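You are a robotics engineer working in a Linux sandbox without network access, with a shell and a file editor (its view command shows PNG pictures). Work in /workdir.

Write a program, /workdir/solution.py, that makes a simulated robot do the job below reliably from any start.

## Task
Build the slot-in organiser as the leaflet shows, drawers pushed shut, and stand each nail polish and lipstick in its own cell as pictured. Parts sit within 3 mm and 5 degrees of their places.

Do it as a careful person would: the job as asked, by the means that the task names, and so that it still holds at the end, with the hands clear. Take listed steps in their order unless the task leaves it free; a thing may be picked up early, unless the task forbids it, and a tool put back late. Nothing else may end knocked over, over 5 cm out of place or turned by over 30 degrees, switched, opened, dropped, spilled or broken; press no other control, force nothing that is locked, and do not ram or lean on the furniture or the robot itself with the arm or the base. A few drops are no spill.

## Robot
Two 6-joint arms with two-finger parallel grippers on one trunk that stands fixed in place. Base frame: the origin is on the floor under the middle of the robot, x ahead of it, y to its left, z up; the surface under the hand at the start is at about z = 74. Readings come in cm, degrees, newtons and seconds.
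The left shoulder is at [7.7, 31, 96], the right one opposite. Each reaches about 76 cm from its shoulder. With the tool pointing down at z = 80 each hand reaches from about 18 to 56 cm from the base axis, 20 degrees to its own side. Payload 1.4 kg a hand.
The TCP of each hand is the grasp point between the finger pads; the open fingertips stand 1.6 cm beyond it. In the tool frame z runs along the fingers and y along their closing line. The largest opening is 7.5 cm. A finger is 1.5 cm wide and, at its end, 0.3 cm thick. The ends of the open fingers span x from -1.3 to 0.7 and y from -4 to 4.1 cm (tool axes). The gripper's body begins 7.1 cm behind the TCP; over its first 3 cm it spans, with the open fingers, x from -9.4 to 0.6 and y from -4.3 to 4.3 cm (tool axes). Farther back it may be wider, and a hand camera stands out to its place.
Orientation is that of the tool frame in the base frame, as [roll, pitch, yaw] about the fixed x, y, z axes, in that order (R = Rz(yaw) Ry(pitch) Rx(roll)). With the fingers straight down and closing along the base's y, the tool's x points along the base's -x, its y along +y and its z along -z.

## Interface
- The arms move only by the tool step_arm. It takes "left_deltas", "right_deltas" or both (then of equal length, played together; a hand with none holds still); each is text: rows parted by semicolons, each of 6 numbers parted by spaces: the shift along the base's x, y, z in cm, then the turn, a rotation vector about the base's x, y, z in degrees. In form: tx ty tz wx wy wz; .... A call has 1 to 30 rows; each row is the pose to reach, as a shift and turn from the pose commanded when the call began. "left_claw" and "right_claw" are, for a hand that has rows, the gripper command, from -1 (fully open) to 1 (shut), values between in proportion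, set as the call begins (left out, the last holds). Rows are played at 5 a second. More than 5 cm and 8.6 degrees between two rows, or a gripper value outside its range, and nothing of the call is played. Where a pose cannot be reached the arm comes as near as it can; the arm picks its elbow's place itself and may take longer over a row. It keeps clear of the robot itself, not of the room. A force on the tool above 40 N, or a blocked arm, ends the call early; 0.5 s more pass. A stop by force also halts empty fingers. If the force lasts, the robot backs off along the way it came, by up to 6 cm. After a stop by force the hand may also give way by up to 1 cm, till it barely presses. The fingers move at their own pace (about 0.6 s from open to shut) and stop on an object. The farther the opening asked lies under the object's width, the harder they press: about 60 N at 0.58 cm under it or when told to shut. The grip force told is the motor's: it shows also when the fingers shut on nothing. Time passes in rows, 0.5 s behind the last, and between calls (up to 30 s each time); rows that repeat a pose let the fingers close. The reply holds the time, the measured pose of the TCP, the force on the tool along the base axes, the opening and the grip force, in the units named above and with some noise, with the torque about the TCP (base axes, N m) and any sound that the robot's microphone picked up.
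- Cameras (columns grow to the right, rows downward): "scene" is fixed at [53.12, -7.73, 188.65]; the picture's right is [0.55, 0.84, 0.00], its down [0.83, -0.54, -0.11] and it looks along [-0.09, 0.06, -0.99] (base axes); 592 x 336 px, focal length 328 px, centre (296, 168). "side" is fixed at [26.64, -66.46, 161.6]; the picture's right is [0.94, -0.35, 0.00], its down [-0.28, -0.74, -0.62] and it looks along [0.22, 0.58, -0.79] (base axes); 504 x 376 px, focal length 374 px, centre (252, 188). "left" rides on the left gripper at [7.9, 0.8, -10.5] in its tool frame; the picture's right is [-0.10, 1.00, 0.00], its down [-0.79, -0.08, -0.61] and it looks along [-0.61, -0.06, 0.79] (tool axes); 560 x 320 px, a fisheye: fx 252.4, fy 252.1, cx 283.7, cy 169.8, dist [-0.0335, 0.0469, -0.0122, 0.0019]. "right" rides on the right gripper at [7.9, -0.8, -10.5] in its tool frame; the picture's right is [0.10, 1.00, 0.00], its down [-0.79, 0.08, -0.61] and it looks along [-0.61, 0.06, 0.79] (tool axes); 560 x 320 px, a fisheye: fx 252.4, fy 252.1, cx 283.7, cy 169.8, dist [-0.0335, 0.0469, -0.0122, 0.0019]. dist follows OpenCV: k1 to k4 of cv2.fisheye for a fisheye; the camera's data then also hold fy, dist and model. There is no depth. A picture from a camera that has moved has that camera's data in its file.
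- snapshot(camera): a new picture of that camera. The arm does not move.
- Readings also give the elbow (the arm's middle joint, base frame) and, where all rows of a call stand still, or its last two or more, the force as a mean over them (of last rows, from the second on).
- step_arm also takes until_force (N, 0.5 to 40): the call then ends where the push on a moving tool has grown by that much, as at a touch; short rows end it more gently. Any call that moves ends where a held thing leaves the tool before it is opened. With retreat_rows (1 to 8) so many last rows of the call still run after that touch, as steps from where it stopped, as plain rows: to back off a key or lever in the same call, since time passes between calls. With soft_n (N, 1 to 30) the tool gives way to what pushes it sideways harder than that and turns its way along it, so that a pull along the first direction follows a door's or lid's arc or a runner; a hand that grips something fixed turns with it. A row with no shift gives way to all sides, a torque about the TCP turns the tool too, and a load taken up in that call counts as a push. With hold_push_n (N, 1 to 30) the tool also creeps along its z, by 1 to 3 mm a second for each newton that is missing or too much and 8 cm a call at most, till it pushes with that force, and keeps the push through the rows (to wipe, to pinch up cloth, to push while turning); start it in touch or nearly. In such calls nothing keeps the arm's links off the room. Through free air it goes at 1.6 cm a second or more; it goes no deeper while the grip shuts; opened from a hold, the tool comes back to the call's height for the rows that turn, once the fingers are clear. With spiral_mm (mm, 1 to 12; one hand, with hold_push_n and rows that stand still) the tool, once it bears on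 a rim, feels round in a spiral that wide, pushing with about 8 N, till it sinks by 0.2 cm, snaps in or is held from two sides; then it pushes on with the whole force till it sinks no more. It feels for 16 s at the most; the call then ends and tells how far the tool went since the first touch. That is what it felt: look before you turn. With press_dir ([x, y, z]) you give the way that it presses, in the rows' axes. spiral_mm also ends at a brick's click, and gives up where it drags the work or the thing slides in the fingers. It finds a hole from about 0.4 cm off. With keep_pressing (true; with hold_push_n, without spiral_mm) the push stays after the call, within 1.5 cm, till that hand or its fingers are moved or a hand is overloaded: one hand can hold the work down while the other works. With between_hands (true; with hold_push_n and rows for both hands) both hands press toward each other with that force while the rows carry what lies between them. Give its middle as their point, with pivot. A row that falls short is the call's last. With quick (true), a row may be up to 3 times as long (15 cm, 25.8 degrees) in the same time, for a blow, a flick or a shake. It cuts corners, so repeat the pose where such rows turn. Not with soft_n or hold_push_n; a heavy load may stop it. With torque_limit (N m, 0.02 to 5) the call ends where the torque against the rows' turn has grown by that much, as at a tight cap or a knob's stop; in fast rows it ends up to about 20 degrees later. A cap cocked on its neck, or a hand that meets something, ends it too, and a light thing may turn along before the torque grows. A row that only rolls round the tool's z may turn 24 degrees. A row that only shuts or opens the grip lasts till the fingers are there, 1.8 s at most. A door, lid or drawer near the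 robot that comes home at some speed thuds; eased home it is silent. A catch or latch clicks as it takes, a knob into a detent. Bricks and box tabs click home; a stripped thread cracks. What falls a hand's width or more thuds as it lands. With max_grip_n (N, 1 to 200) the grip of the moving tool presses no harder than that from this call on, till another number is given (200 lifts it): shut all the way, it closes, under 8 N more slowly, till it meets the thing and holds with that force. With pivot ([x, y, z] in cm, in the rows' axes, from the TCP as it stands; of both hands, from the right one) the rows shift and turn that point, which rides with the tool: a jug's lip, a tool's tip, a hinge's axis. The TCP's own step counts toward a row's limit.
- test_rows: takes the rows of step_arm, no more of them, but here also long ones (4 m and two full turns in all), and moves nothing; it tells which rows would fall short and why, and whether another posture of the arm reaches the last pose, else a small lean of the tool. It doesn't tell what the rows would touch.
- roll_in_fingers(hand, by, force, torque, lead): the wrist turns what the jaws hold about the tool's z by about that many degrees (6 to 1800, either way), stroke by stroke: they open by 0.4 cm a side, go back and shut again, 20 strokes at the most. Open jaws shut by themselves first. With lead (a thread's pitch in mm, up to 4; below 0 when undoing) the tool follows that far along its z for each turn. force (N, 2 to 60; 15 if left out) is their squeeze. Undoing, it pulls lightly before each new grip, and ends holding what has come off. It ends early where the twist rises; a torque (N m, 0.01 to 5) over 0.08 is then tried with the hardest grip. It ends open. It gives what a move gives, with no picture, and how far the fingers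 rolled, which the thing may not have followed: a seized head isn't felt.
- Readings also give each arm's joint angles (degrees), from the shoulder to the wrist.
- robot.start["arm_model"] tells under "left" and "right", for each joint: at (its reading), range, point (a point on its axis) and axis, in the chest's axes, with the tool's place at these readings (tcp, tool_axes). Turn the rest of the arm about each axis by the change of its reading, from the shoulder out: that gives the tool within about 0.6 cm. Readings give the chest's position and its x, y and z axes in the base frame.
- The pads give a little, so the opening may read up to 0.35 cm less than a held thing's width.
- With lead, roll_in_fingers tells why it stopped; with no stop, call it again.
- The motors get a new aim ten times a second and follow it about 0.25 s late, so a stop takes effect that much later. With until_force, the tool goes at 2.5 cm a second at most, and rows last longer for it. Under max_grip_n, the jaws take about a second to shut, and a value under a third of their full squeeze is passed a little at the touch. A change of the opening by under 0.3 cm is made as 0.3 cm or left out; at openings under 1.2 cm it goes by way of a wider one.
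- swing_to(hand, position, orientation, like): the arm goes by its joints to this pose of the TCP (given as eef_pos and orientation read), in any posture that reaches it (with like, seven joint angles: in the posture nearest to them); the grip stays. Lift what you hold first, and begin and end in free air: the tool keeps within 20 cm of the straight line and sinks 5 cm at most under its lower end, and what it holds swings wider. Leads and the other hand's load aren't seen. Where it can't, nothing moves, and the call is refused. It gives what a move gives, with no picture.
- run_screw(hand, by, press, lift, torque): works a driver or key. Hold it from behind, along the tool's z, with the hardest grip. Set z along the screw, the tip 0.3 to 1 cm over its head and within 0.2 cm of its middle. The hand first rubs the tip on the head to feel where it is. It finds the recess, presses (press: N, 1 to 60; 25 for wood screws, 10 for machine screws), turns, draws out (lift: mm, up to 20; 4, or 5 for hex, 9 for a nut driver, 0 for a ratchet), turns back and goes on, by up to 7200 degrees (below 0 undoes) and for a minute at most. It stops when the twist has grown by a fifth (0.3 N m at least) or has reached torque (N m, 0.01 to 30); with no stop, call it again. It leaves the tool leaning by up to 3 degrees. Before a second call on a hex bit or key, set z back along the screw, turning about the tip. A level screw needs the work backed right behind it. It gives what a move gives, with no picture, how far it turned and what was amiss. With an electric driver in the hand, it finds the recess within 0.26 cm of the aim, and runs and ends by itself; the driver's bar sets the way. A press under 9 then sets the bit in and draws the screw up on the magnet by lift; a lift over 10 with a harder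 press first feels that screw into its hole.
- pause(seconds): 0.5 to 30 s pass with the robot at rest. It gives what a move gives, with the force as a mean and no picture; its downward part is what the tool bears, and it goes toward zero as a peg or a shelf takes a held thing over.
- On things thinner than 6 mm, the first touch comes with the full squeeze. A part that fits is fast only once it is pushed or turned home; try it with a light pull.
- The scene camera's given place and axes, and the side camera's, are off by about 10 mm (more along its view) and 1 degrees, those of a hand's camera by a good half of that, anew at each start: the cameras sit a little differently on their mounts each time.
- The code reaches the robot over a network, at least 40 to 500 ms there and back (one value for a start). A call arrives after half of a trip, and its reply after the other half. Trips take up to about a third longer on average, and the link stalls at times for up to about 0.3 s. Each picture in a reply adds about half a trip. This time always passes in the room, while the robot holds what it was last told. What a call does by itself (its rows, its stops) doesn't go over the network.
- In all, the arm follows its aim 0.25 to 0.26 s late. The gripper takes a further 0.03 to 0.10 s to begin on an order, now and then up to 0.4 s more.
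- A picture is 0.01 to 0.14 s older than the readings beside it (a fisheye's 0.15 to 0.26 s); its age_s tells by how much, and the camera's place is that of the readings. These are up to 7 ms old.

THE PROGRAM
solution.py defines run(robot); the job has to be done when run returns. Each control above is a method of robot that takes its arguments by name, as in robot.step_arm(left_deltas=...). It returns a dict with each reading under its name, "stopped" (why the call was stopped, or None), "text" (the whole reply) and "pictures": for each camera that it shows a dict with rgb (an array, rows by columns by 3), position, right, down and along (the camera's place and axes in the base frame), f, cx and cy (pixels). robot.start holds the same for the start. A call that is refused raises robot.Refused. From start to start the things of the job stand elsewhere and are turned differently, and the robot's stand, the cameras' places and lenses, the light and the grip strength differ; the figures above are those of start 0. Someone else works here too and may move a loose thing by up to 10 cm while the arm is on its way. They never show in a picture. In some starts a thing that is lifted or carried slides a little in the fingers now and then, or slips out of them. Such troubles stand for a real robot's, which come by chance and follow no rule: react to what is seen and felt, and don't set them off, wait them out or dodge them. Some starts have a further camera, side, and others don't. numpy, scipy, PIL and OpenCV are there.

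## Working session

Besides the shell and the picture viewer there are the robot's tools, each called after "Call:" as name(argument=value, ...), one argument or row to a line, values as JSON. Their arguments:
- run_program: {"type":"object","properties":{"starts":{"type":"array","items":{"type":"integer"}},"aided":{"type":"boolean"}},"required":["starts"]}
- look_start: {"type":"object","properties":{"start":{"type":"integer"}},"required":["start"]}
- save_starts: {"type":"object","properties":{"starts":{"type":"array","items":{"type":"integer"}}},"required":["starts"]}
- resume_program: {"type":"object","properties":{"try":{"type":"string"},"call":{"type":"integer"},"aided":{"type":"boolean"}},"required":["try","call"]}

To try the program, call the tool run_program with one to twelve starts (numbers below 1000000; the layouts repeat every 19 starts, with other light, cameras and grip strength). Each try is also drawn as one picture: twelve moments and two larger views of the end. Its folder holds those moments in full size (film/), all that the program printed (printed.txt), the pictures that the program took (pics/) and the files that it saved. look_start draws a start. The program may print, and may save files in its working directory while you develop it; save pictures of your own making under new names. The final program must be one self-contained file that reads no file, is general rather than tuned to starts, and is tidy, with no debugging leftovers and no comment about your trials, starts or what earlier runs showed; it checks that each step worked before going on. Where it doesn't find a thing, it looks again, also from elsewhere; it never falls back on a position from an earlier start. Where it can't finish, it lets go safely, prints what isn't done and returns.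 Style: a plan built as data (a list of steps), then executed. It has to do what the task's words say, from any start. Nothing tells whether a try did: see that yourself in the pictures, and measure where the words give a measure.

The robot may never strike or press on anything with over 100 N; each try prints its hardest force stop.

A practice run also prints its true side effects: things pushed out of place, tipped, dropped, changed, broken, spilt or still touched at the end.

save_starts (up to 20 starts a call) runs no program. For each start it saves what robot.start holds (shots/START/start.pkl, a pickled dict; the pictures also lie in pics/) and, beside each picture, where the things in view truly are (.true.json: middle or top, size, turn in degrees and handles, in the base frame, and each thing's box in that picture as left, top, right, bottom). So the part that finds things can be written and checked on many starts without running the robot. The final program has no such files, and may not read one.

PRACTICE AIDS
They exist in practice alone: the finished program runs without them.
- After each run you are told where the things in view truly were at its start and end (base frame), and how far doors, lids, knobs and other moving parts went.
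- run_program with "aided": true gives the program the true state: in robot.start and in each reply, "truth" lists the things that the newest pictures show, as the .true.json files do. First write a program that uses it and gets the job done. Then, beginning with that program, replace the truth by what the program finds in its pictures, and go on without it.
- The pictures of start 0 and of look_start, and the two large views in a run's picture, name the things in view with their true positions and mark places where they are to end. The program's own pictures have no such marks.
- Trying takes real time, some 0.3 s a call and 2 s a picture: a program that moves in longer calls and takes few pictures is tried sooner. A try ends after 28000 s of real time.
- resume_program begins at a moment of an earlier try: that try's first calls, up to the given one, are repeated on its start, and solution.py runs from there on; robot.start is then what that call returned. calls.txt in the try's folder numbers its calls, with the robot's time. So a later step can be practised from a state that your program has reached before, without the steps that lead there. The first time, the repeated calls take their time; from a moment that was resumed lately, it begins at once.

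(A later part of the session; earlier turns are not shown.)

```bash
cd /workdir; cat src/60_world.py
```

```text
# ----------------------------------------------------------------------------------------------
# What is known of the room, and the robot's moves and looks in it
# ----------------------------------------------------------------------------------------------

TABLE, TABLE_LENGTH, LONGEST_ROW = 74.0, 160.0, (4.8, 8.3)

# How far a thing may lie from where it is taken to be: deviations along and about its axes.
ROUGH = np.array([1.2, 1.2, 0.05, 0.2, 0.2, 4.0])
STANDING = np.array([0.3, 0.3, 0.05, 0.2, 0.2, 2.0])
IN_HAND = np.array([0.4, 0.05, 0.4, 1.2, 4.0, 1.0])
RAILED = np.array([0.3, 0.15, 0.03, 3.5, 0.2, 0.5])
LEANING = np.array([0.5, 0.15, 0.03, 7.0, 0.2, 0.5])
RUNNING = np.array([0.1, 0.8, 0.03, 0.2, 0.1, 1.0])
LET_GO = np.array([0.15, 0.15, 0.25, 1.5, 1.5, 1.0])
SEATED = np.array([0.03, 0.03, 0.03, 0.3, 0.1, 0.1])
DENSITY = {"wood": 0.65, "white": 1.15, "rose": 1.0}


class Failed(Exception):
    """A step that did not work out."""


class Blocked(Failed):
    """A move that the robot did not finish."""


class Thing:
    """A part: loose in the room, or riding at a pose on a hand or on the base."""

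    def __init__(self, name, shape):
        self.name, self.shape = name, shape
        self.on, self.at, self.spread = None, None, np.zeros(6)
        self.pivot = np.eye(4)
        self.attempts, self.missed = 0, []
        low, high = shape.hull
        self.middle = (low + high) / 2
        self.weight = DENSITY.get(shape.material, 0.8) * np.prod(np.diff(shape.boxes, axis=1), -1).sum() / 100
        self.balls = np.vstack([self._filled(b) for b in ([shape.hull] if isinstance(shape, Solid) else shape.boxes)])

    @staticmethod
    def _filled(b):
        radius = min(0.75, (b[1] - b[0]).min() / 2)
        marks = [np.linspace(low + radius, high - radius, math.ceil((high - low - 2 * radius) / 1.6 - 1e-6) + 1)
                 for low, high in b.T]
        return np.array([(*point, radius) for point in itertools.product(*marks)])

    @property
    def T(self):
        return self.at if self.on is None else self.on.T @ self.at

    @property
    def centre(self):
        return apply(self.T, self.middle)

    @property
    def held(self):
        return isinstance(self.on, Arm)

    def rides_on(self, other):
        return self.on is other or isinstance(self.on, Thing) and self.on.rides_on(other)

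    def put(self, on, at, spread, pivot=None):
        self.on, self.at, self.spread = on, np.array(at), np.array(spread, float)
        self.pivot = np.eye(4) if pivot is None else pivot


def gaps_to_boxes(balls, T, boxes):
    """The distance from each ball to the boxes of something that stands at T."""
    points = apply(inv(T), balls[:, :3])[:, None]
    beyond = np.maximum(boxes[:, 0] - points, points - boxes[:, 1])
    distance = np.linalg.norm(np.maximum(beyond, 0), axis=-1) + np.minimum(beyond.max(-1), 0)
    return distance.min(1) - balls[:, 3]


def gaps_to_balls(a, b):
    return (cdist(a[:, :3], b[:, :3]) - b[:, 3]).min(1) - a[:, 3]


class World:
    def __init__(self, robot):
        self.robot = robot
        self.left, self.right = self.arms = [Arm(name, robot.start) for name in ("left", "right")]
        self.things = {name: Thing(name, shape) for name, shape in SHAPES.items()}
        self.fixtures, self.top, self.tints, self.scene_shift = [], None, {}, np.zeros(3)
        self.site, self.rack_home, self.rack_near, self.kept_free = None, None, None, np.zeros((0, 4))

    def __getitem__(self, name):
        return self.things[name]

    def other(self, arm):
        return self.left if arm is self.right else self.right

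    def known(self):
        return [thing for thing in self.things.values() if thing.at is not None]

    def trays(self):
        return [thing for thing in self.known() if thing.shape in (TRAY, RACK)]

    def small(self):
        """The bottles and drawers that stand about."""
        return [thing for thing in self.known() if thing.on is None and thing.name in POLISHES + LIPSTICKS + DRAWERS]

    def near(self, point, count=6, reach=22.0):
        """The things that stand next to a point."""
        things = [thing for thing in self.known() if not thing.held]
        far = {thing: gaps_to_boxes(np.r_[point, 0][None], thing.T, thing.shape.hull[None])[0] for thing in things}
        return [thing for thing in sorted(things, key=far.get)[:count] if far[thing] < reach]

    def shaded(self, thing):
        """Whether a thing is the base or a panel under the deck."""
        deck = self["deck"]
        below = thing.shape in (BASE, BACK, SIDE) and deck.at is not None and deck.centre[2] > thing.centre[2] + 2
        return below and np.linalg.norm(deck.centre - thing.centre) < 14

    def floor(self, point):
        """The height of what a thing stands on at a point."""
        on_tray = any((np.abs(apply(inv(tray.T), point)[:2]) < tray.shape.hull[1, :2]).all() for tray in self.trays())
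        return TABLE + TRAY_FLOOR * on_tray

    def on_table(self, points):
        """How far points lie inside the table's edge."""
        return -(points[..., :2] @ self.top[:, :2].T + self.top[:, 2]).max(-1)

    def play(self, arm, readings, push=(0, 0, 0), spot=(0, 0, 0), rest=0, claw=None, nudges=()):
        """Takes a hand through readings, one for each row, while its push changes to the one given; nudges add
        to the push row by row."""
        shares = np.r_[np.minimum(1, np.arange(1, len(readings) + 1) / min(len(readings), 5)), np.ones(rest)][:, None]
        pushes, spots = arm.push + shares * (push - arm.push), arm.spot + shares * (spot - arm.spot)
        pushes[:len(nudges)] += np.reshape(nudges, (-1, 3))
        rows = [arm.sent]
        for T in map(arm.command, list(readings) + [readings[-1]] * rest, pushes, spots):
            count = 1 + int(max(np.array(apart(rows[-1], T)) / LONGEST_ROW))
            rows += [blend(rows[-1], T, (k + 1) / count) for k in range(count)]
        arm.push, arm.spot, arm.aim = np.array(push, float), np.array(spot, float), readings[-1]
        for first in range(1, len(rows), 30):
            self._send(arm, rows[first:first + 30], claw)

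    def _send(self, arm, rows, claw):
        deltas = [np.r_[T[:3, 3] - arm.sent[:3, 3], rotvec(T[:3, :3] @ arm.sent[:3, :3].T)] for T in rows]
        arguments = {arm.name + "_deltas": ";".join(" ".join(f"{v:.4f}" for v in row) for row in deltas)}
        if claw is not None:
            arguments[arm.name + "_claw"] = claw
        try:
            reply = self.robot.step_arm(**arguments)
        except self.robot.Refused as refusal:
            arm.aim = arm.read.copy()
            raise Blocked(str(refusal)) from refusal
        for each in self.arms:
            each.take(reply)
        arm.sent = rows[-1]
        if reply["stopped"] or "as far as the arm can" in reply["text"]:
            arm.aim, arm.push, arm.trim = arm.read.copy(), np.zeros(3), np.zeros(3)
            arm.sent = arm.read.copy() if reply["stopped"] else arm.command(arm.read, arm.push, arm.spot)
            raise Blocked(reply["stopped"] or f"the {arm.name} arm could not go on")

    def move(self, arm, poses, pace=1.0, turning=4.0, rest=2, **pushing):
        """Moves a hand through true poses, on straight lines."""
        self.play(arm, paced(arm.aim, [arm.reading(T) for T in poses], pace, turning), rest=rest, **pushing)

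    def glide(self, arm, poses, pace=1.0, turning=4.0, learning=0.5):
        """Moves a hand through free air, and learns by how much it misses its aim."""
        self.move(arm, poses, pace, turning, rest=3)
        miss = arm.aim[:3, 3] - arm.read[:3, 3]
        if np.linalg.norm(miss) > 1.4:
            self.move(arm, [shift(z=2) @ arm.T], 0.6)
            raise Failed(f"something is in the way of the {arm.name} hand")
        arm.trim = np.clip(arm.trim + learning * miss, -0.7, 0.7)

    def relax(self, arm):
        """Lets a hand stay where it has got to, without pushing."""
        self.play(arm, [blend(arm.aim, arm.read, share) for share in (0.5, 1)], rest=1)

    def grip(self, arm, opening):
        """Sets the fingers to an opening; at 0 they shut on what is between them."""
        if not opening or abs(opening - arm.opening) > 0.3:
            claw = float(np.clip(1 - 2 * opening / 7.55, -1, 1))
            self.play(arm, [arm.aim], arm.push, arm.spot, rest=1 if opening > arm.opening else 3, claw=claw)

    def picture(self, camera, balance=False):
        picture = Picture(self.robot.snapshot(camera=camera)["pictures"][camera])
        if balance:
            self.tints.setdefault(camera, []).extend(table_tint(picture))
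        if self.tints.get(camera):
            picture.balance(np.median(self.tints[camera], 0))
        return picture

    def calibrate(self, arm, pictures):
        """Finds where a hand's camera sits, from the outline of its fingers at given openings."""
        node, tool, fit = Node(arm.given_mount), Node(np.eye(4)), Fit()
        fit.tie(node, None, arm.given_mount, [0.55, 0.55, 0.55, 0.45, 0.45, 0.45])
        for picture, opening in pictures:
            fit.see(Body(picture, node), [Body(Fingers(opening), tool)])
        fit.sweep(40).sweep(10).refine()
        arm.mount = node.T
        return fit.support()[0] > 0.8

    def gaps(self, balls, but=()):
        """For each ball the distance (up to 5) to the table, the walls, the trunk and what no hand holds."""
        least = np.min([balls[:, 2] - balls[:, 3] - TABLE, trunk_gaps(balls, balls[:, 3]) + 0.5]
                       + [arm.wall_gaps(balls, balls[:, 3]) for arm in self.arms], 0).clip(max=5)
        for thing in self.known() + self.fixtures:
            if thing not in but and not thing.held:
                T = thing.T
                close = gaps_to_boxes(balls, T, thing.shape.hull[None]) < least
                least[close] = np.minimum(least[close], gaps_to_boxes(balls[close], T, thing.shape.boxes))
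        return least

    def room(self, poses, balls, but=()):
        """The least gap that balls riding on each of many poses leave to what stands about."""
        points = np.swapaxes(poses[:, :3, :3] @ balls[:, :3].T, 1, 2) + poses[:, None, :3, 3]
        every = np.c_[points.reshape(-1, 3), np.tile(balls[:, 3], len(poses))]
        return self.gaps(every, but).reshape(len(poses), len(balls)).min(1)

    def look(self, arms, things):
        """Takes a picture with each of these hands and fits the hands and these things to them."""
        return sighting(self, {arm: self.hand_picture(arm) for arm in arms}, things)

    def hand_picture(self, arm, balance=False):
        picture = self.picture(arm.name, balance)
        arm.read = picture.T @ inv(arm.given_mount)
        return picture


class Sight:
    """Pictures of the hands' cameras taken at one moment, and what they tell about hands and things. With `wider`
    over 1, the hands and what they hold are sought farther from where they are taken to be."""

    def __init__(self, world, pictures, things, wider=1.0):
        self.world, self.wider = world, wider
        self.things = [thing for thing in things if thing.at is not None]
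        self.nodes = {each: Node(each.T) for each in world.arms + world.known()}
        self.views = {arm: Body(picture, self.nodes[arm], arm.mount) for arm, picture in pictures.items()}
        self.bodies = {thing: Body(thing.shape, self.nodes[thing], shaded=world.shaded(thing)) for thing in world.known()}
        near = [thing for thing in world.known() if thing not in self.things
                and any(np.linalg.norm(thing.centre - other.centre) < 22 for other in self.things)]
        self.screens = [self.bodies[thing] for thing in near]
        self.screens += [Body(Gripper(arm.opening), self.nodes[arm]) for arm in world.arms]
        self.last, self.alone, self.shown, self.strays = None, {}, {}, []

    def _see(self, fit, arms, things, bodies=None):
        rest = [self.bodies[thing] for thing in self.things if thing not in things]
        for arm in arms:
            fit.see(self.views[arm], bodies or [self.bodies[thing] for thing in things], rest + self.screens)
        return fit

    def _sweep(self, fit, mover, radius, tries):
        """Sweeps for a hand or a thing, and takes along what rides on it."""
        before = self.nodes[mover].T
        for reach in (radius, 20)[:1 + (radius > 45)]:
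            fit.sweep(round(reach), tries)
        for thing in self.bodies:
            if thing.rides_on(mover):
                self.nodes[thing].T = self.nodes[mover].T @ inv(before) @ self.nodes[thing].T

    def _spread(self, thing):
        if thing in self.strays:
            return ROUGH * (1.2, 1.2, 1, 1, 1, 1.5)
        return np.maximum(thing.spread, IN_HAND * self.wider / 1.5) if thing.held and self.wider > 1 else thing.spread

    def _tie(self, fit, thing):
        fit.tie(self.nodes[thing], self.nodes.get(thing.on), thing.at, self._spread(thing), thing.pivot)

    def _sweep_hand(self, arm):
        standing = [thing for thing in self.things if not thing.held]
        loose = min([thing.spread[:2].max() for thing in standing if thing.on is None], default=0.0)
        spread = arm.spread(self.wider) + rotated(np.diag([loose, loose, 0, 0, 0, loose * 2]) ** 2, arm.read[:3, :3].T)
        size, fit = math.sqrt(np.diag(spread) @ [1, 1, 1, 0.1, 0.1, 0.1] / 3), Fit()
        fit.tie(self.nodes[arm], None, arm.T, spread)
        self._see(fit, [arm], standing)
        if arm.holds in self.things:
            held = Body(arm.holds.shape, self.nodes[arm], inv(self.nodes[arm].T) @ self.nodes[arm.holds].T)
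            self._see(fit, [other for other in self.views if other is not arm], [arm.holds], [held])
        if size > 0.1:
            self._sweep(fit, arm, min(70, 8 + 30 * size), 1200 if self.wider == 1 else 3600)

    def _sweep_thing(self, thing, arms):
        spread, fit = self._spread(thing), Fit()
        size = spread[:3].max() + 0.1 * spread[3:].max()
        if size > 0.35:
            self._tie(fit, thing)
            self._sweep(self._see(fit, arms, [thing]), thing, min(40, 6 + 20 * size), 600)

    def fit(self):
        """Sweeps for each hand, then for each uncertain thing, and refines all together. A loose thing that does not
        show among others that do is sought farther off."""
        for arm in sorted(self.views, key=lambda each: each.holds is not None):
            if arm.holds in self.things and len(self.views) > 1:
                self._sweep_thing(arm.holds, [arm])
            self._sweep_hand(arm)
        for thing in self.things:
            if thing.held or len(self.things) > 1:
                self._sweep_thing(thing, self.views)
        self.settle()
        if any(self.sure(thing, 30) for thing in self.things if not thing.held):
            self.strays = [thing for thing in self.things
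                           if thing.on is None and self.shown[thing][0] < 0.5 and self.shown[thing][1] > 20]
        for thing in self.strays:
            self._sweep_thing(thing, self.views)
        return self.settle() if self.strays else self

    def settle(self):
        self.last = fit = Fit()
        for arm in self.views:
            fit.tie(self.nodes[arm], None, arm.T, arm.spread(self.wider))
        for thing in self.things:
            self._tie(fit, thing)
        self._see(fit, self.views, self.things).refine()
        self.alone = {thing: fit.support(self.bodies[thing]) for thing in self.things}
        for thing in self.things:
            shares, pieces = np.array([self.alone[each] for each in self.things if each is thing or each.rides_on(thing)]).T
            self.shown[thing] = (shares @ pieces / max(pieces.sum(), 1e-6), pieces.sum())
        return self

    def borne_out(self):
        """How well the worst of the pictures, and what the hands hold, agree with the fit."""
        shares = [self.last.support(view=view) for view in self.views.values()]
        shares += [self.shown[thing] for thing in self.things if thing.held]
        return min([share for share, pieces in shares if pieces > 15], default=0.0)

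    def merit(self):
        """By how many pieces the fit is borne out rather than not."""
        share, pieces = self.last.support()
        return (share - 0.45) * pieces

    def sure(self, thing, pieces=15):
        """Whether a thing, with what it carries, showed where it was fitted."""
        least = (0.42 if isinstance(thing.shape, Round) else 0.58) + 0.1 * (thing in self.strays)
        return (np.array([self.shown[thing], self.alone[thing]]) > [(least, pieces), (0.7, 40)]).all(1).any()

    def placed(self, arm):
        """Whether the pictures tell where a hand is: by what it sees, or by what it is seen to hold."""
        shares = [self.last.support(self.bodies[thing], self.views[arm]) for thing in self.things if not thing.held]
        shares += [self.last.support(self.bodies[arm.holds], view) for other, view in self.views.items()
                   if arm.holds in self.things and other is not arm and self.placed(other)]
        return self.last.support(view=self.views[arm])[0] > 0.45 and any(s > 0.62 and n > 15 for s, n in shares)

    def adopt(self):
        """Takes over the hands and the things that were well seen."""
        for arm in filter(self.placed, self.views):
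            arm.learn(self.nodes[arm].T, self.last.doubt(self.nodes[arm]))
        for thing in filter(self.sure, self.things):
            node = self.nodes[thing]
            thing.at = node.T if thing.on is None else inv(self.nodes[thing.on].T) @ node.T
            if thing.on is None:
                left = np.sqrt(np.diag(self.last.doubt(node)))
                thing.spread = np.minimum(self._spread(thing), np.maximum(left, [0.1, 0.1, 0.03, 0.1, 0.1, 0.4]))
            elif thing.held and len(self.views) > 1:
                thing.spread = np.minimum(thing.spread, IN_HAND / 2.5)
        return self


def sighting(world, pictures, things):
    """The best fit to some pictures; one that agrees with nothing is left out."""
    sight = Sight(world, pictures, things).fit()
    if sight.borne_out() < 0.68:
        wide = Sight(world, pictures, things, 2.5).fit()
        sight = wide if wide.last.support()[0] > sight.last.support()[0] + 0.04 else sight
    good = {arm: picture for arm, picture in pictures.items() if arm.holds or sight.placed(arm)}
    return sighting(world, good, things) if 0 < len(good) < len(pictures) else sight
```

```bash
cd /workdir; cat src/70_grasp.py src/72_motion.py src/75_survey.py
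```

```text
# ----------------------------------------------------------------------------------------------
# Ways to hold each kind of part
# ----------------------------------------------------------------------------------------------


def grasp(point, yaw=0.0, lean=0.0, slant=0.0):
    """The tool's pose with the fingertips at a point. At yaw 0 the fingers close along y; they lean in the plane
    of their pads and slant out of it."""
    return pose(point) @ turn(z=yaw) @ turn(x=slant) @ turn(y=lean) @ DOWN @ shift(z=-TIP)


class Grasps:
    """The grasps of one kind of part. Each spot is (point, yaw, cost); turns are those that leave the part alike.
    Grounded fingers stand on the spot with their lowest corner."""

    def __init__(self, shape, spots, width, opening, slant=0, turns=(0,), ease=1.0, grounded=False):
        self.width, self.opening = width, opening
        bulk = hand_balls(opening)[hand_balls(opening)[:, 3] > 1]
        rows = [(point + grounded * 0.65 * abs(math.sin(lean * RAD)) * UP, yaw + flip, lean, cost + (lean / 18) ** 2)
                for point, yaw, cost in spots for flip in (0, 180)[:1 + (len(turns) < 3)] for lean in range(-40, 41, 5)]
        rows = [row for row in rows if gaps_to_boxes(moved(grasp(*row[:3]), bulk), np.eye(4), shape.boxes).min() > 0.6]
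        slants = np.linspace(-slant, slant, 9 if slant else 1)
        self.points, self.costs = np.array([row[0] for row in rows]), np.array([row[3] for row in rows])
        self.held = np.array([grasp(*row[:3]) for row in rows])
        self.taken = np.array([[grasp(*row[:3], angle) for angle in slants] for row in rows])
        fingers = hand_balls(opening)[hand_balls(opening)[:, 3] < 1]
        gaps = [[gaps_to_boxes(moved(T, fingers), np.eye(4), shape.boxes).min() for T in row] for row in self.taken]
        self.slant_costs = (slants / 7) ** 2 / ease + 6 * ramp(np.array(gaps), 0.1, -0.4)
        self.turns = np.array([turn(z=angle) for angle in turns])


def along_top(xs, z):
    return [((x, 0, z), 0, 0.15 * abs(x)) for x in xs]


# The base is held by the lip outside a groove, with one finger in that groove.
LIPS = [((x, 5.04, GROOVE_FLOOR), 0, 0.1 * abs(x)) for x in (-6, 0, 6)]
LIPS += [((x, y, GROOVE_FLOOR), 90, 0.6) for x in (-10.24, 10.24) for y in (-2.5, 1)]
BOTH_WAYS, ALL_ROUND = (0, 180), range(0, 360, 15)
GRASPS = {shape: Grasps(shape, *ways) for shape, *ways in [
    (BACK, along_top((-6, -3, 0, 3, 6), 4.0), 0.6, 3.0, 12, BOTH_WAYS),
    (SIDE, along_top((-2.5, 0, 1.2), 4.0), 0.6, 3.0, 12),
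    (LONG, along_top((-6.5, -2.2, 2.2, 6.5), 1.8), 0.4, 2.5, 12, BOTH_WAYS),
    (SHORT, along_top((-2.1, 2.1), 1.9), 0.4, 2.5, 12, BOTH_WAYS),
    (DECK, [((x, -4.3, 1.7), 0, 0.4 * abs(x)) for x in (-2.2, 0, 2.2)], 0.8, 3.2, 36, (0,), 6),
    (DRAWER, [((0, -3.17, 3.15), 0, 0)], 0.3, 2.8, 24, (0,), 3),
    (BASE, LIPS, 1.6, 2.4, 8, (0,), 1, True),
    (RACK, [((0, RAILS["middle divider"][2], TRAY_FLOOR), 0, 0)], 1.4, 3.0, 16),
    *[(SHAPES[name], [((0, 0, 5.8), 0, 0)], 1.48, 3.6, 0, ALL_ROUND) for name in POLISHES],
    *[(SHAPES[name], [((0, 0, 5.2), 0, 0)], 2.2, 4.0, 0, ALL_ROUND) for name in LIPSTICKS]]}

# How far a planned pose keeps from the limits of reach: if there is a choice, as a rule, and at a pinch.
AMPLE, SPARE, BARELY = 2.2, 0.7, 0.1

# A way to carry a part: the arm, the grasp, and the part's turn and the slant as it is taken and its turn as it is set.
Hold = collections.namedtuple("Hold", "cost arm index take slant give")


def strain(arm, poses, lift=0.0, margin=SPARE):
    """How much it costs an arm to be at true poses, and above them by a lift; infinite where it cannot."""
    slack = arm.slack(arm.reading(poses))
    if lift:
        slack = np.minimum(slack, arm.slack(arm.reading(shift(z=lift) @ poses)))
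    return np.where(slack > margin, 2.0 / np.maximum(slack - margin + SPARE, SPARE) ** 2, np.inf)


def taking(arm, shape, T, margin=SPARE):
    """The costs of taking a part that stands at one pose or many, by turn, grasp and slant."""
    ways = GRASPS[shape]
    poses = T[..., None, None, None, :, :] @ (ways.turns[:, None, None] @ ways.taken)
    return strain(arm, poses, 2, margin) + ways.slant_costs


def giving(arm, shape, frames, courses, margin=SPARE):
    """The costs of bringing a part along the easiest of some courses (lists of offsets from one frame or many), by
    turn and grasp."""
    ways, frames = GRASPS[shape], frames[..., None, None, :, :]
    held = ways.turns[:, None] @ ways.held
    return np.min([np.max([strain(arm, frames @ (at @ held), 0, margin) for at in course], 0) for course in courses], 0)


def shyness(thing, grips):
    """A cost for grips that are like those with which a thing was missed."""
    return sum(5 * ramp(np.einsum("...ij,ij->...", grips[..., :3, :3], grip[:3, :3]), 2.85, 3) for grip in thing.missed)


def crowding(world, costs, poses, opening, but):
    """Adds to finite costs for a hand that comes close to other things; infinite where it touches them."""
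    costs, finite = costs.copy(), np.isfinite(costs)
    if finite.any():
        gap = world.room(poses[finite], hand_balls(opening), but)
        costs[finite] += np.where(gap > 0.1, 0.8 / np.maximum(gap, 0.1), np.inf)
    return costs


def choose(world, thing, frame, courses, but=(), margin=SPARE):
    """The best way to carry a thing from where it stands along a course in a frame, or None."""
    ways, holds, but = GRASPS[thing.shape], [], [thing, *but]
    grips = ways.turns[:, None, None] @ ways.taken
    for arm in world.arms:
        take = taking(arm, thing.shape, thing.T, margin) + shyness(thing, grips)
        give = giving(arm, thing.shape, frame, courses, margin)
        rough = take.min((0, 2)) + give.min(0) + ways.costs
        idle = np.argsort(rough)[min(40, np.isfinite(rough).sum()):]
        take[:, idle], give[:, idle] = np.inf, np.inf
        take = crowding(world, take, thing.T @ grips, ways.opening, but)
        give = crowding(world, give, frame @ courses[0][-1] @ ways.turns[:, None] @ ways.held, ways.width + 1.2, but)
        total = take.min((0, 2)) + give.min(0) + ways.costs
        index = np.argmin(total)
        turned, slant = np.unravel_index(np.argmin(take[:, index]), take[:, index].shape)
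        holds.append(Hold(total[index], arm, index, ways.turns[turned], slant, ways.turns[np.argmin(give[:, index])]))
    best = min(holds, key=lambda hold: hold.cost)
    return best if np.isfinite(best.cost) else None


# ----------------------------------------------------------------------------------------------
# Ways through the room, and places to look from
# ----------------------------------------------------------------------------------------------

LIFTS = sorted(itertools.product((0, 4, 8, 13, 19), repeat=2), key=sum)
ARMS_APART = 6.0
AIMS = np.array([turn(z=bearing) @ turn(y=tilt) @ turn(z=roll) @ DOWN for bearing in range(0, 360, 20)
                 for tilt in (10, 25, 40, 55, 70, 82) for roll in range(0, 360, 30)])


class NoWay(Failed):
    """A move that was not begun, for want of a clear way."""


def by_joints(arm, waypoints):
    """True poses, a few degrees of the joints apart, through some waypoints."""
    joints = [np.clip(arm.solve(arm.reading(T))[0], *LIMITS.T) for T in waypoints]
    poses = []
    for a, b in zip(joints, joints[1:]):
        count = math.ceil(np.abs((b - a) / (3, 3, 3, 5, 5, 8)).max() - 1e-3)
        poses += [arm.true(arm.links(q)[0]) for q in np.linspace(a, b, count + 1)[1:]]
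    return poses or [waypoints[-1]]


def between_arms(world, arm, poses):
    """The gap to the other arm at each pose."""
    other = world.other(arm)
    balls = other.laden(other.T)
    return np.array([gaps_to_balls(arm.laden(T), balls).min() for T in poses])


def detours(arm, start, goal):
    """Waypoints to try between two poses: lifts first, then the tucked posture, then ways round at random."""
    def beside(T, way):
        return arm.within_reach(pose(way) @ T) if np.any(way) else T

    for up, down in LIFTS:
        yield [beside(start, up * UP), beside(goal, down * UP)]
    tucked = np.r_[arm.solve(arm.aim)[0][0] / 2 + arm.solve(goal)[0][0] / 2, REST[1:]]
    for lift in (0, 5, 12):
        yield [beside(start, lift * UP), arm.true(arm.links(tucked)[0]), beside(goal, lift * UP)]
    for first, second in np.random.default_rng(0).normal(5 * UP, 7, (50, 2, 3)):
        yield [beside(start, first), beside(goal, second * (0.5, 0.5, 1))]


def route(world, arm, goal, alone):
    """The lowest way to a pose that keeps well clear of everything, or else the clearest; None if all touch."""
    def gaps(poses):
        gap = world.gaps(np.vstack([arm.laden(T) for T in poses])).reshape(len(poses), -1).min(1)
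        return gap if alone else np.minimum(gap, between_arms(world, arm, poses) - ARMS_APART + 2.5)

    start, best = arm.true(arm.aim), (-np.inf, None)
    ends = gaps([start, goal])
    for count, way in enumerate(detours(arm, start, goal)):
        if best[0] > 0 or best[1] and count > len(LIFTS) + 2:
            break
        poses = by_joints(arm, [start, *way, goal])
        gone = cdist([T[:3, 3] for T in poses], [start[:3, 3], goal[:3, 3]])
        gap, wanted = gaps(poses), np.minimum(2.5, (ends + 0.3 * gone).min(1)) - 0.25
        if (gap > np.minimum(0.4, wanted)).all() and (gap - wanted).min() > best[0]:
            best = ((gap - wanted).min(), poses)
    return best[1]


def travel(world, arm, goal):
    """Takes a hand to a pose by a clear way; an empty other hand makes room."""
    other = world.other(arm)
    poses = route(world, arm, goal, alone=not other.holds and not resting(other))
    if poses and not other.holds and between_arms(world, arm, poses).min() < ARMS_APART:
        rest(world, other)
    if not poses:
        raise NoWay(f"no clear way for the {arm.name} hand")
    arm.trim *= 0.5
    world.glide(arm, poses, 3.0, 7.0, learning=0)


def resting(arm):
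    return np.abs(arm.joints - REST).max() < 5


def rest(world, arm):
    if not resting(arm):
        poses = route(world, arm, arm.true(arm.links(REST)[0]), alone=False)
        if not poses:
            raise NoWay(f"no clear way back for the {arm.name} hand")
        world.move(arm, poses, 3.0, 7.0, rest=2)


def make_room(world, arm, poses):
    """Sends the other hand to its rest if it is close to where this one is going to work."""
    if not world.other(arm).holds and between_arms(world, arm, poses).min() < ARMS_APART + 2:
        rest(world, world.other(arm))


def vantages(world, arm, points, far=24.0, height=50.0, across=None, spare=()):
    """Poses, with their costs, from which a hand's camera sees points from about this far and this many degrees
    above, if it can along a level direction, and that leave room for the other hand at some spare poses."""
    target, other, hand = points.mean(0), world.other(arm), hand_balls(OPEN)
    poses = np.vstack([pose(target) @ AIMS @ shift(0.45 * d - 7.9, 0, 10.5 - 0.89 * d)
                       for d in far + np.array([-3, 2, 8, 15])])
    sight, joints = target - (poses @ arm.mount)[:, :3, 3], arm.solve(poses)[0]
    distance = np.linalg.norm(sight, axis=1)
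    costs = strain(arm, poses) + np.abs(distance - far) / 6 + np.abs(joints[:, 5] - arm.joints[5]) / 200
    costs += ((np.arcsin(-sight[:, 2] / distance) / RAD - height) / 20) ** 2 + np.maximum(joints[:, 0] - 45, 0) / 10
    if across is not None:
        costs += 2.5 * (1 - np.abs(unit(sight[:, :2]) @ unit(across[:2])))
    screens = [(thing.shape, thing.T) for thing in world.near(target, 10)]
    order, busy, found = np.argsort(costs)[:np.isfinite(costs).sum()], np.zeros((0, 4)), []
    if other.holds or len(spare):
        screens.append((Gripper(other.opening), other.T))
        busy = np.vstack([other.laden(T) for T in [other.T, *spare]])
        for ball in hand[hand[:, 3] > 2]:
            spots = np.c_[poses[order, :3, :3] @ ball[:3] + poses[order, :3, 3], np.full(len(order), ball[3])]
            order = order[gaps_to_balls(spots, busy) > ARMS_APART + 0.5]
    for k in order[:400][world.room(poses[order[:400]], hand) > 3]:
        if len(found) < 60 and not (len(busy) and gaps_to_balls(arm.balls(poses[k], OPEN), busy).min() < ARMS_APART + 0.5):
            eye = (poses[k] @ arm.mount)[:3, 3]
            hidden = np.any([shape.hides(apply(inv(T), eye), apply(inv(T), points)) for shape, T in screens], 0)
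            found.append((costs[k] + 5 * np.mean(hidden), arm, poses[k]))
    return found


def look_from(world, arms, points, **wishes):
    """Takes the hand that does it best to a place from which it sees points."""
    places, tried = [place for arm in arms for place in vantages(world, arm, points, **wishes)], []
    for _, arm, T in sorted(places, key=lambda place: place[0]):
        if len(tried) < 6 and all(apart(T, U)[0] > 6 for U in tried):
            tried.append(T)
            try:
                travel(world, arm, T)
            except (NoWay, Blocked):
                continue
            if not arm.holds:
                world.grip(arm, OPEN)
            return arm
    raise NoWay("there is no place to look from")


# ----------------------------------------------------------------------------------------------
# Finding the things
# ----------------------------------------------------------------------------------------------

FOUND = 1.0


def stances(thing):
    """The ways in which a thing may rest, each with the yaws at which its outline differs."""
    if isinstance(thing.shape, Round):
        return [(np.eye(4), [0])]
    return [(np.eye(4), range(0, 90 if thing.shape is DRAWER else 180, 10))]


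def top_points(thing):
    return apply(thing.T, corners(thing.shape.hull)[1::2] * (1.02, 1.02, 1.05))


def searching(world, picture, T, but=()):
    """A search in which the things already known are accounted for."""
    search = Search(world, picture, T)
    for thing in world.known() + world.fixtures:
        if thing.shape not in (TRAY, RACK) and not any(thing is other or thing.rides_on(other) for other in but):
            search.claim(thing)
    return search


def pick_out(search, thing, least=FOUND, **where):
    """Looks for a thing in a picture, and takes over its pose if it shows well enough."""
    merit, T = search.find(thing, stances(thing), **where) or (0, None)
    if merit > least:
        thing.put(None, T, ROUGH)
        search.claim(thing)
    return merit > least


def alike(thing, T):
    """The poses at which a thing has the same outline as at T."""
    middle, steps = ((0, 0.79, 0), 90) if thing.shape is DRAWER else ((0, 0, 0), 180)
    return [T @ about(middle, (0, 0, angle)) for angle in range(0, 360, steps)]


def read_scene(world):
    """Finds the table, the trays, what else stands there and the parts in the fixed camera's picture."""
    picture = world.picture("scene", balance=True)
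    search, rack, tray = Search(world, picture, picture.T), world["rack"], world["tray"]
    cells = search.table()
    world.top, world.left.wall = ConvexHull(cells).equations, float(cells[:, 1].max())
    world.right.wall = world.left.wall - TABLE_LENGTH
    if not (pick_out(search, rack, 0.6) and pick_out(search, tray, 0.6)):
        raise Failed("the trays are not to be seen")
    if len(search.share("wood", rack)) > len(search.share("wood", tray)):
        rack.at, tray.at = tray.at, rack.at
    if np.sum(search.share("white", rack)[:, 1]) < 0:
        rack.at = rack.at @ turn(z=180)
    for name, (_, x, y) in RAILS.items():
        world[name].put(rack, shift(x, y, TRAY_FLOOR), RAILED)
    world.fixtures = search.fixtures()
    search = searching(world, picture, picture.T, but=[world[name] for name in RAILS])
    pick_out(search, world["deck"], near=tray.centre, within=20)
    for thing in world.things.values():
        if thing.at is None:
            pick_out(search, thing)


def inspect(world, thing, height=52):
    """Looks at a thing whose place is roughly known with a hand's camera, and finds where and which way round it
    stands. Gives the search in that picture, or None if the thing does not show there."""
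    far, before = 22 + 0.4 * np.ptp(thing.shape.hull, axis=0).max(), thing.at
    arm = look_from(world, [arm for arm in world.arms if not arm.holds], top_points(thing), far=far, height=height,
                    across=thing.T[:3, 1] if thing.shape is DECK else None)
    picture = world.hand_picture(arm, balance=True)
    riders = [other for other in world.known() if other.rides_on(thing)]
    search = Search(world, picture, arm.T @ arm.mount)
    for other in world.known():
        if other is not thing and other.shape is thing.shape:
            search.claim(other)
    figure = Thing(thing.name, BUILT) if world["deck"].on is thing else thing
    found, sights = search.find(figure, stances(thing), near=thing.centre, within=14), []
    for T in [before] + [min(alike(thing, T), key=lambda each: apart(each, before)[1]) for T in (found or ())[1:]]:
        thing.put(None, T, ROUGH)
        sight = sighting(world, {arm: picture}, [thing] + riders)
        sights.append((sight.merit(), T, sight))
    _, thing.at, sight = max(sights, key=lambda each: each[0])
    if thing.shape in (BASE, DECK, DRAWER) and not riders:
        search, poses = Search(world, picture, sight.views[arm].T), alike(thing, sight.nodes[thing].T)
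        marks = np.array([search.facing(thing, T) for T in poses])
        if marks.max() < 0.08 and np.sort(marks)[-2] > -0.08:
            thing.at = before
            return None
        sight.nodes[thing].T = thing.at = poses[np.argmax(marks)]
    earlier = min(alike(thing, before), key=lambda each: apart(each, thing.at)[1])
    if (np.array(apart(earlier, thing.at)) < (5, 10)).all():
        thing.put(None, earlier, ROUGH / (1, 1, 1, 1, 1, 4))
    if not sight.settle().settle().adopt().sure(thing):
        thing.put(None, before, ROUGH)
        return None
    return searching(world, picture, arm.T @ arm.mount)


def searches(world, thing):
    """Searches for a thing: in the fixed camera's picture, then with the hands all over the table."""
    free = [arm for arm in world.arms if not arm.holds]
    for arm in free:
        rest(world, arm)
    picture = world.picture("scene")
    yield searching(world, picture, pose(world.scene_shift) @ picture.T, but=[thing])
    spots = np.array([(x, y, TABLE + 2) for x in (36, 56) for y in range(-60, 61, 20)])
    for spot in sorted(spots, key=lambda each: 0 if thing.at is None else np.linalg.norm(each - thing.centre)):
        try:
            arm = look_from(world, free, spot + corners(box(-8, 8, -8, 8, 0, 0)), far=32, height=60)
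        except NoWay:
            continue
        picture = world.hand_picture(arm)
        sighting(world, {arm: picture}, world.near(spot, 8)).adopt()
        yield searching(world, picture, arm.T @ arm.mount, but=[thing])


def locate(world, thing):
    """Finds a loose thing: near where it is taken to be, or else anywhere. Gives the search that showed it."""
    for height in (52, 35, 70) if thing.at is not None else ():
        search = inspect(world, thing, height)
        if search:
            return search
    for search in searches(world, thing):
        search = pick_out(search, thing) and (inspect(world, thing) or inspect(world, thing, 35))
        if search:
            return search
    raise Failed(f"the {thing.name} is nowhere to be seen")


def survey(world):
    """Sets up the cameras and finds every part."""
    for arm in world.arms:
        if not world.calibrate(arm, [(arm.lens, arm.opening)]):
            world.calibrate(arm, [(world.picture(arm.name), arm.opening)])
        world.move(arm, by_joints(arm, [arm.T, arm.links(REST)[0]]), 3.0, 7.0)
    read_scene(world)
    seen, shifts = [], []
    for thing in map(world.things.get, ["rack", "deck", "base"] + DRAWERS):
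        before = None if thing in seen or thing.at is None else thing.centre
        search = locate(world, thing)
        seen.append(thing)
        if before is not None:
            shifts.append((thing.centre - before + world.scene_shift) * (1, 1, 0))
        change, world.scene_shift = np.median(shifts, 0) - world.scene_shift, np.median(shifts, 0)
        world.top[:, 2] -= world.top[:, :2] @ change[:2]
        for arm in world.arms:
            arm.wall += change[1]
        for other in world.known() + world.fixtures:
            if other not in seen and other.on is None:
                other.at = pose(change) @ other.at
        for other in world.things.values():
            if other.at is None and pick_out(search, other):
                seen.append(other)
    for thing in world.things.values():
        if thing.at is None:
            locate(world, thing)
    world.rack_home = world["rack"].T
```

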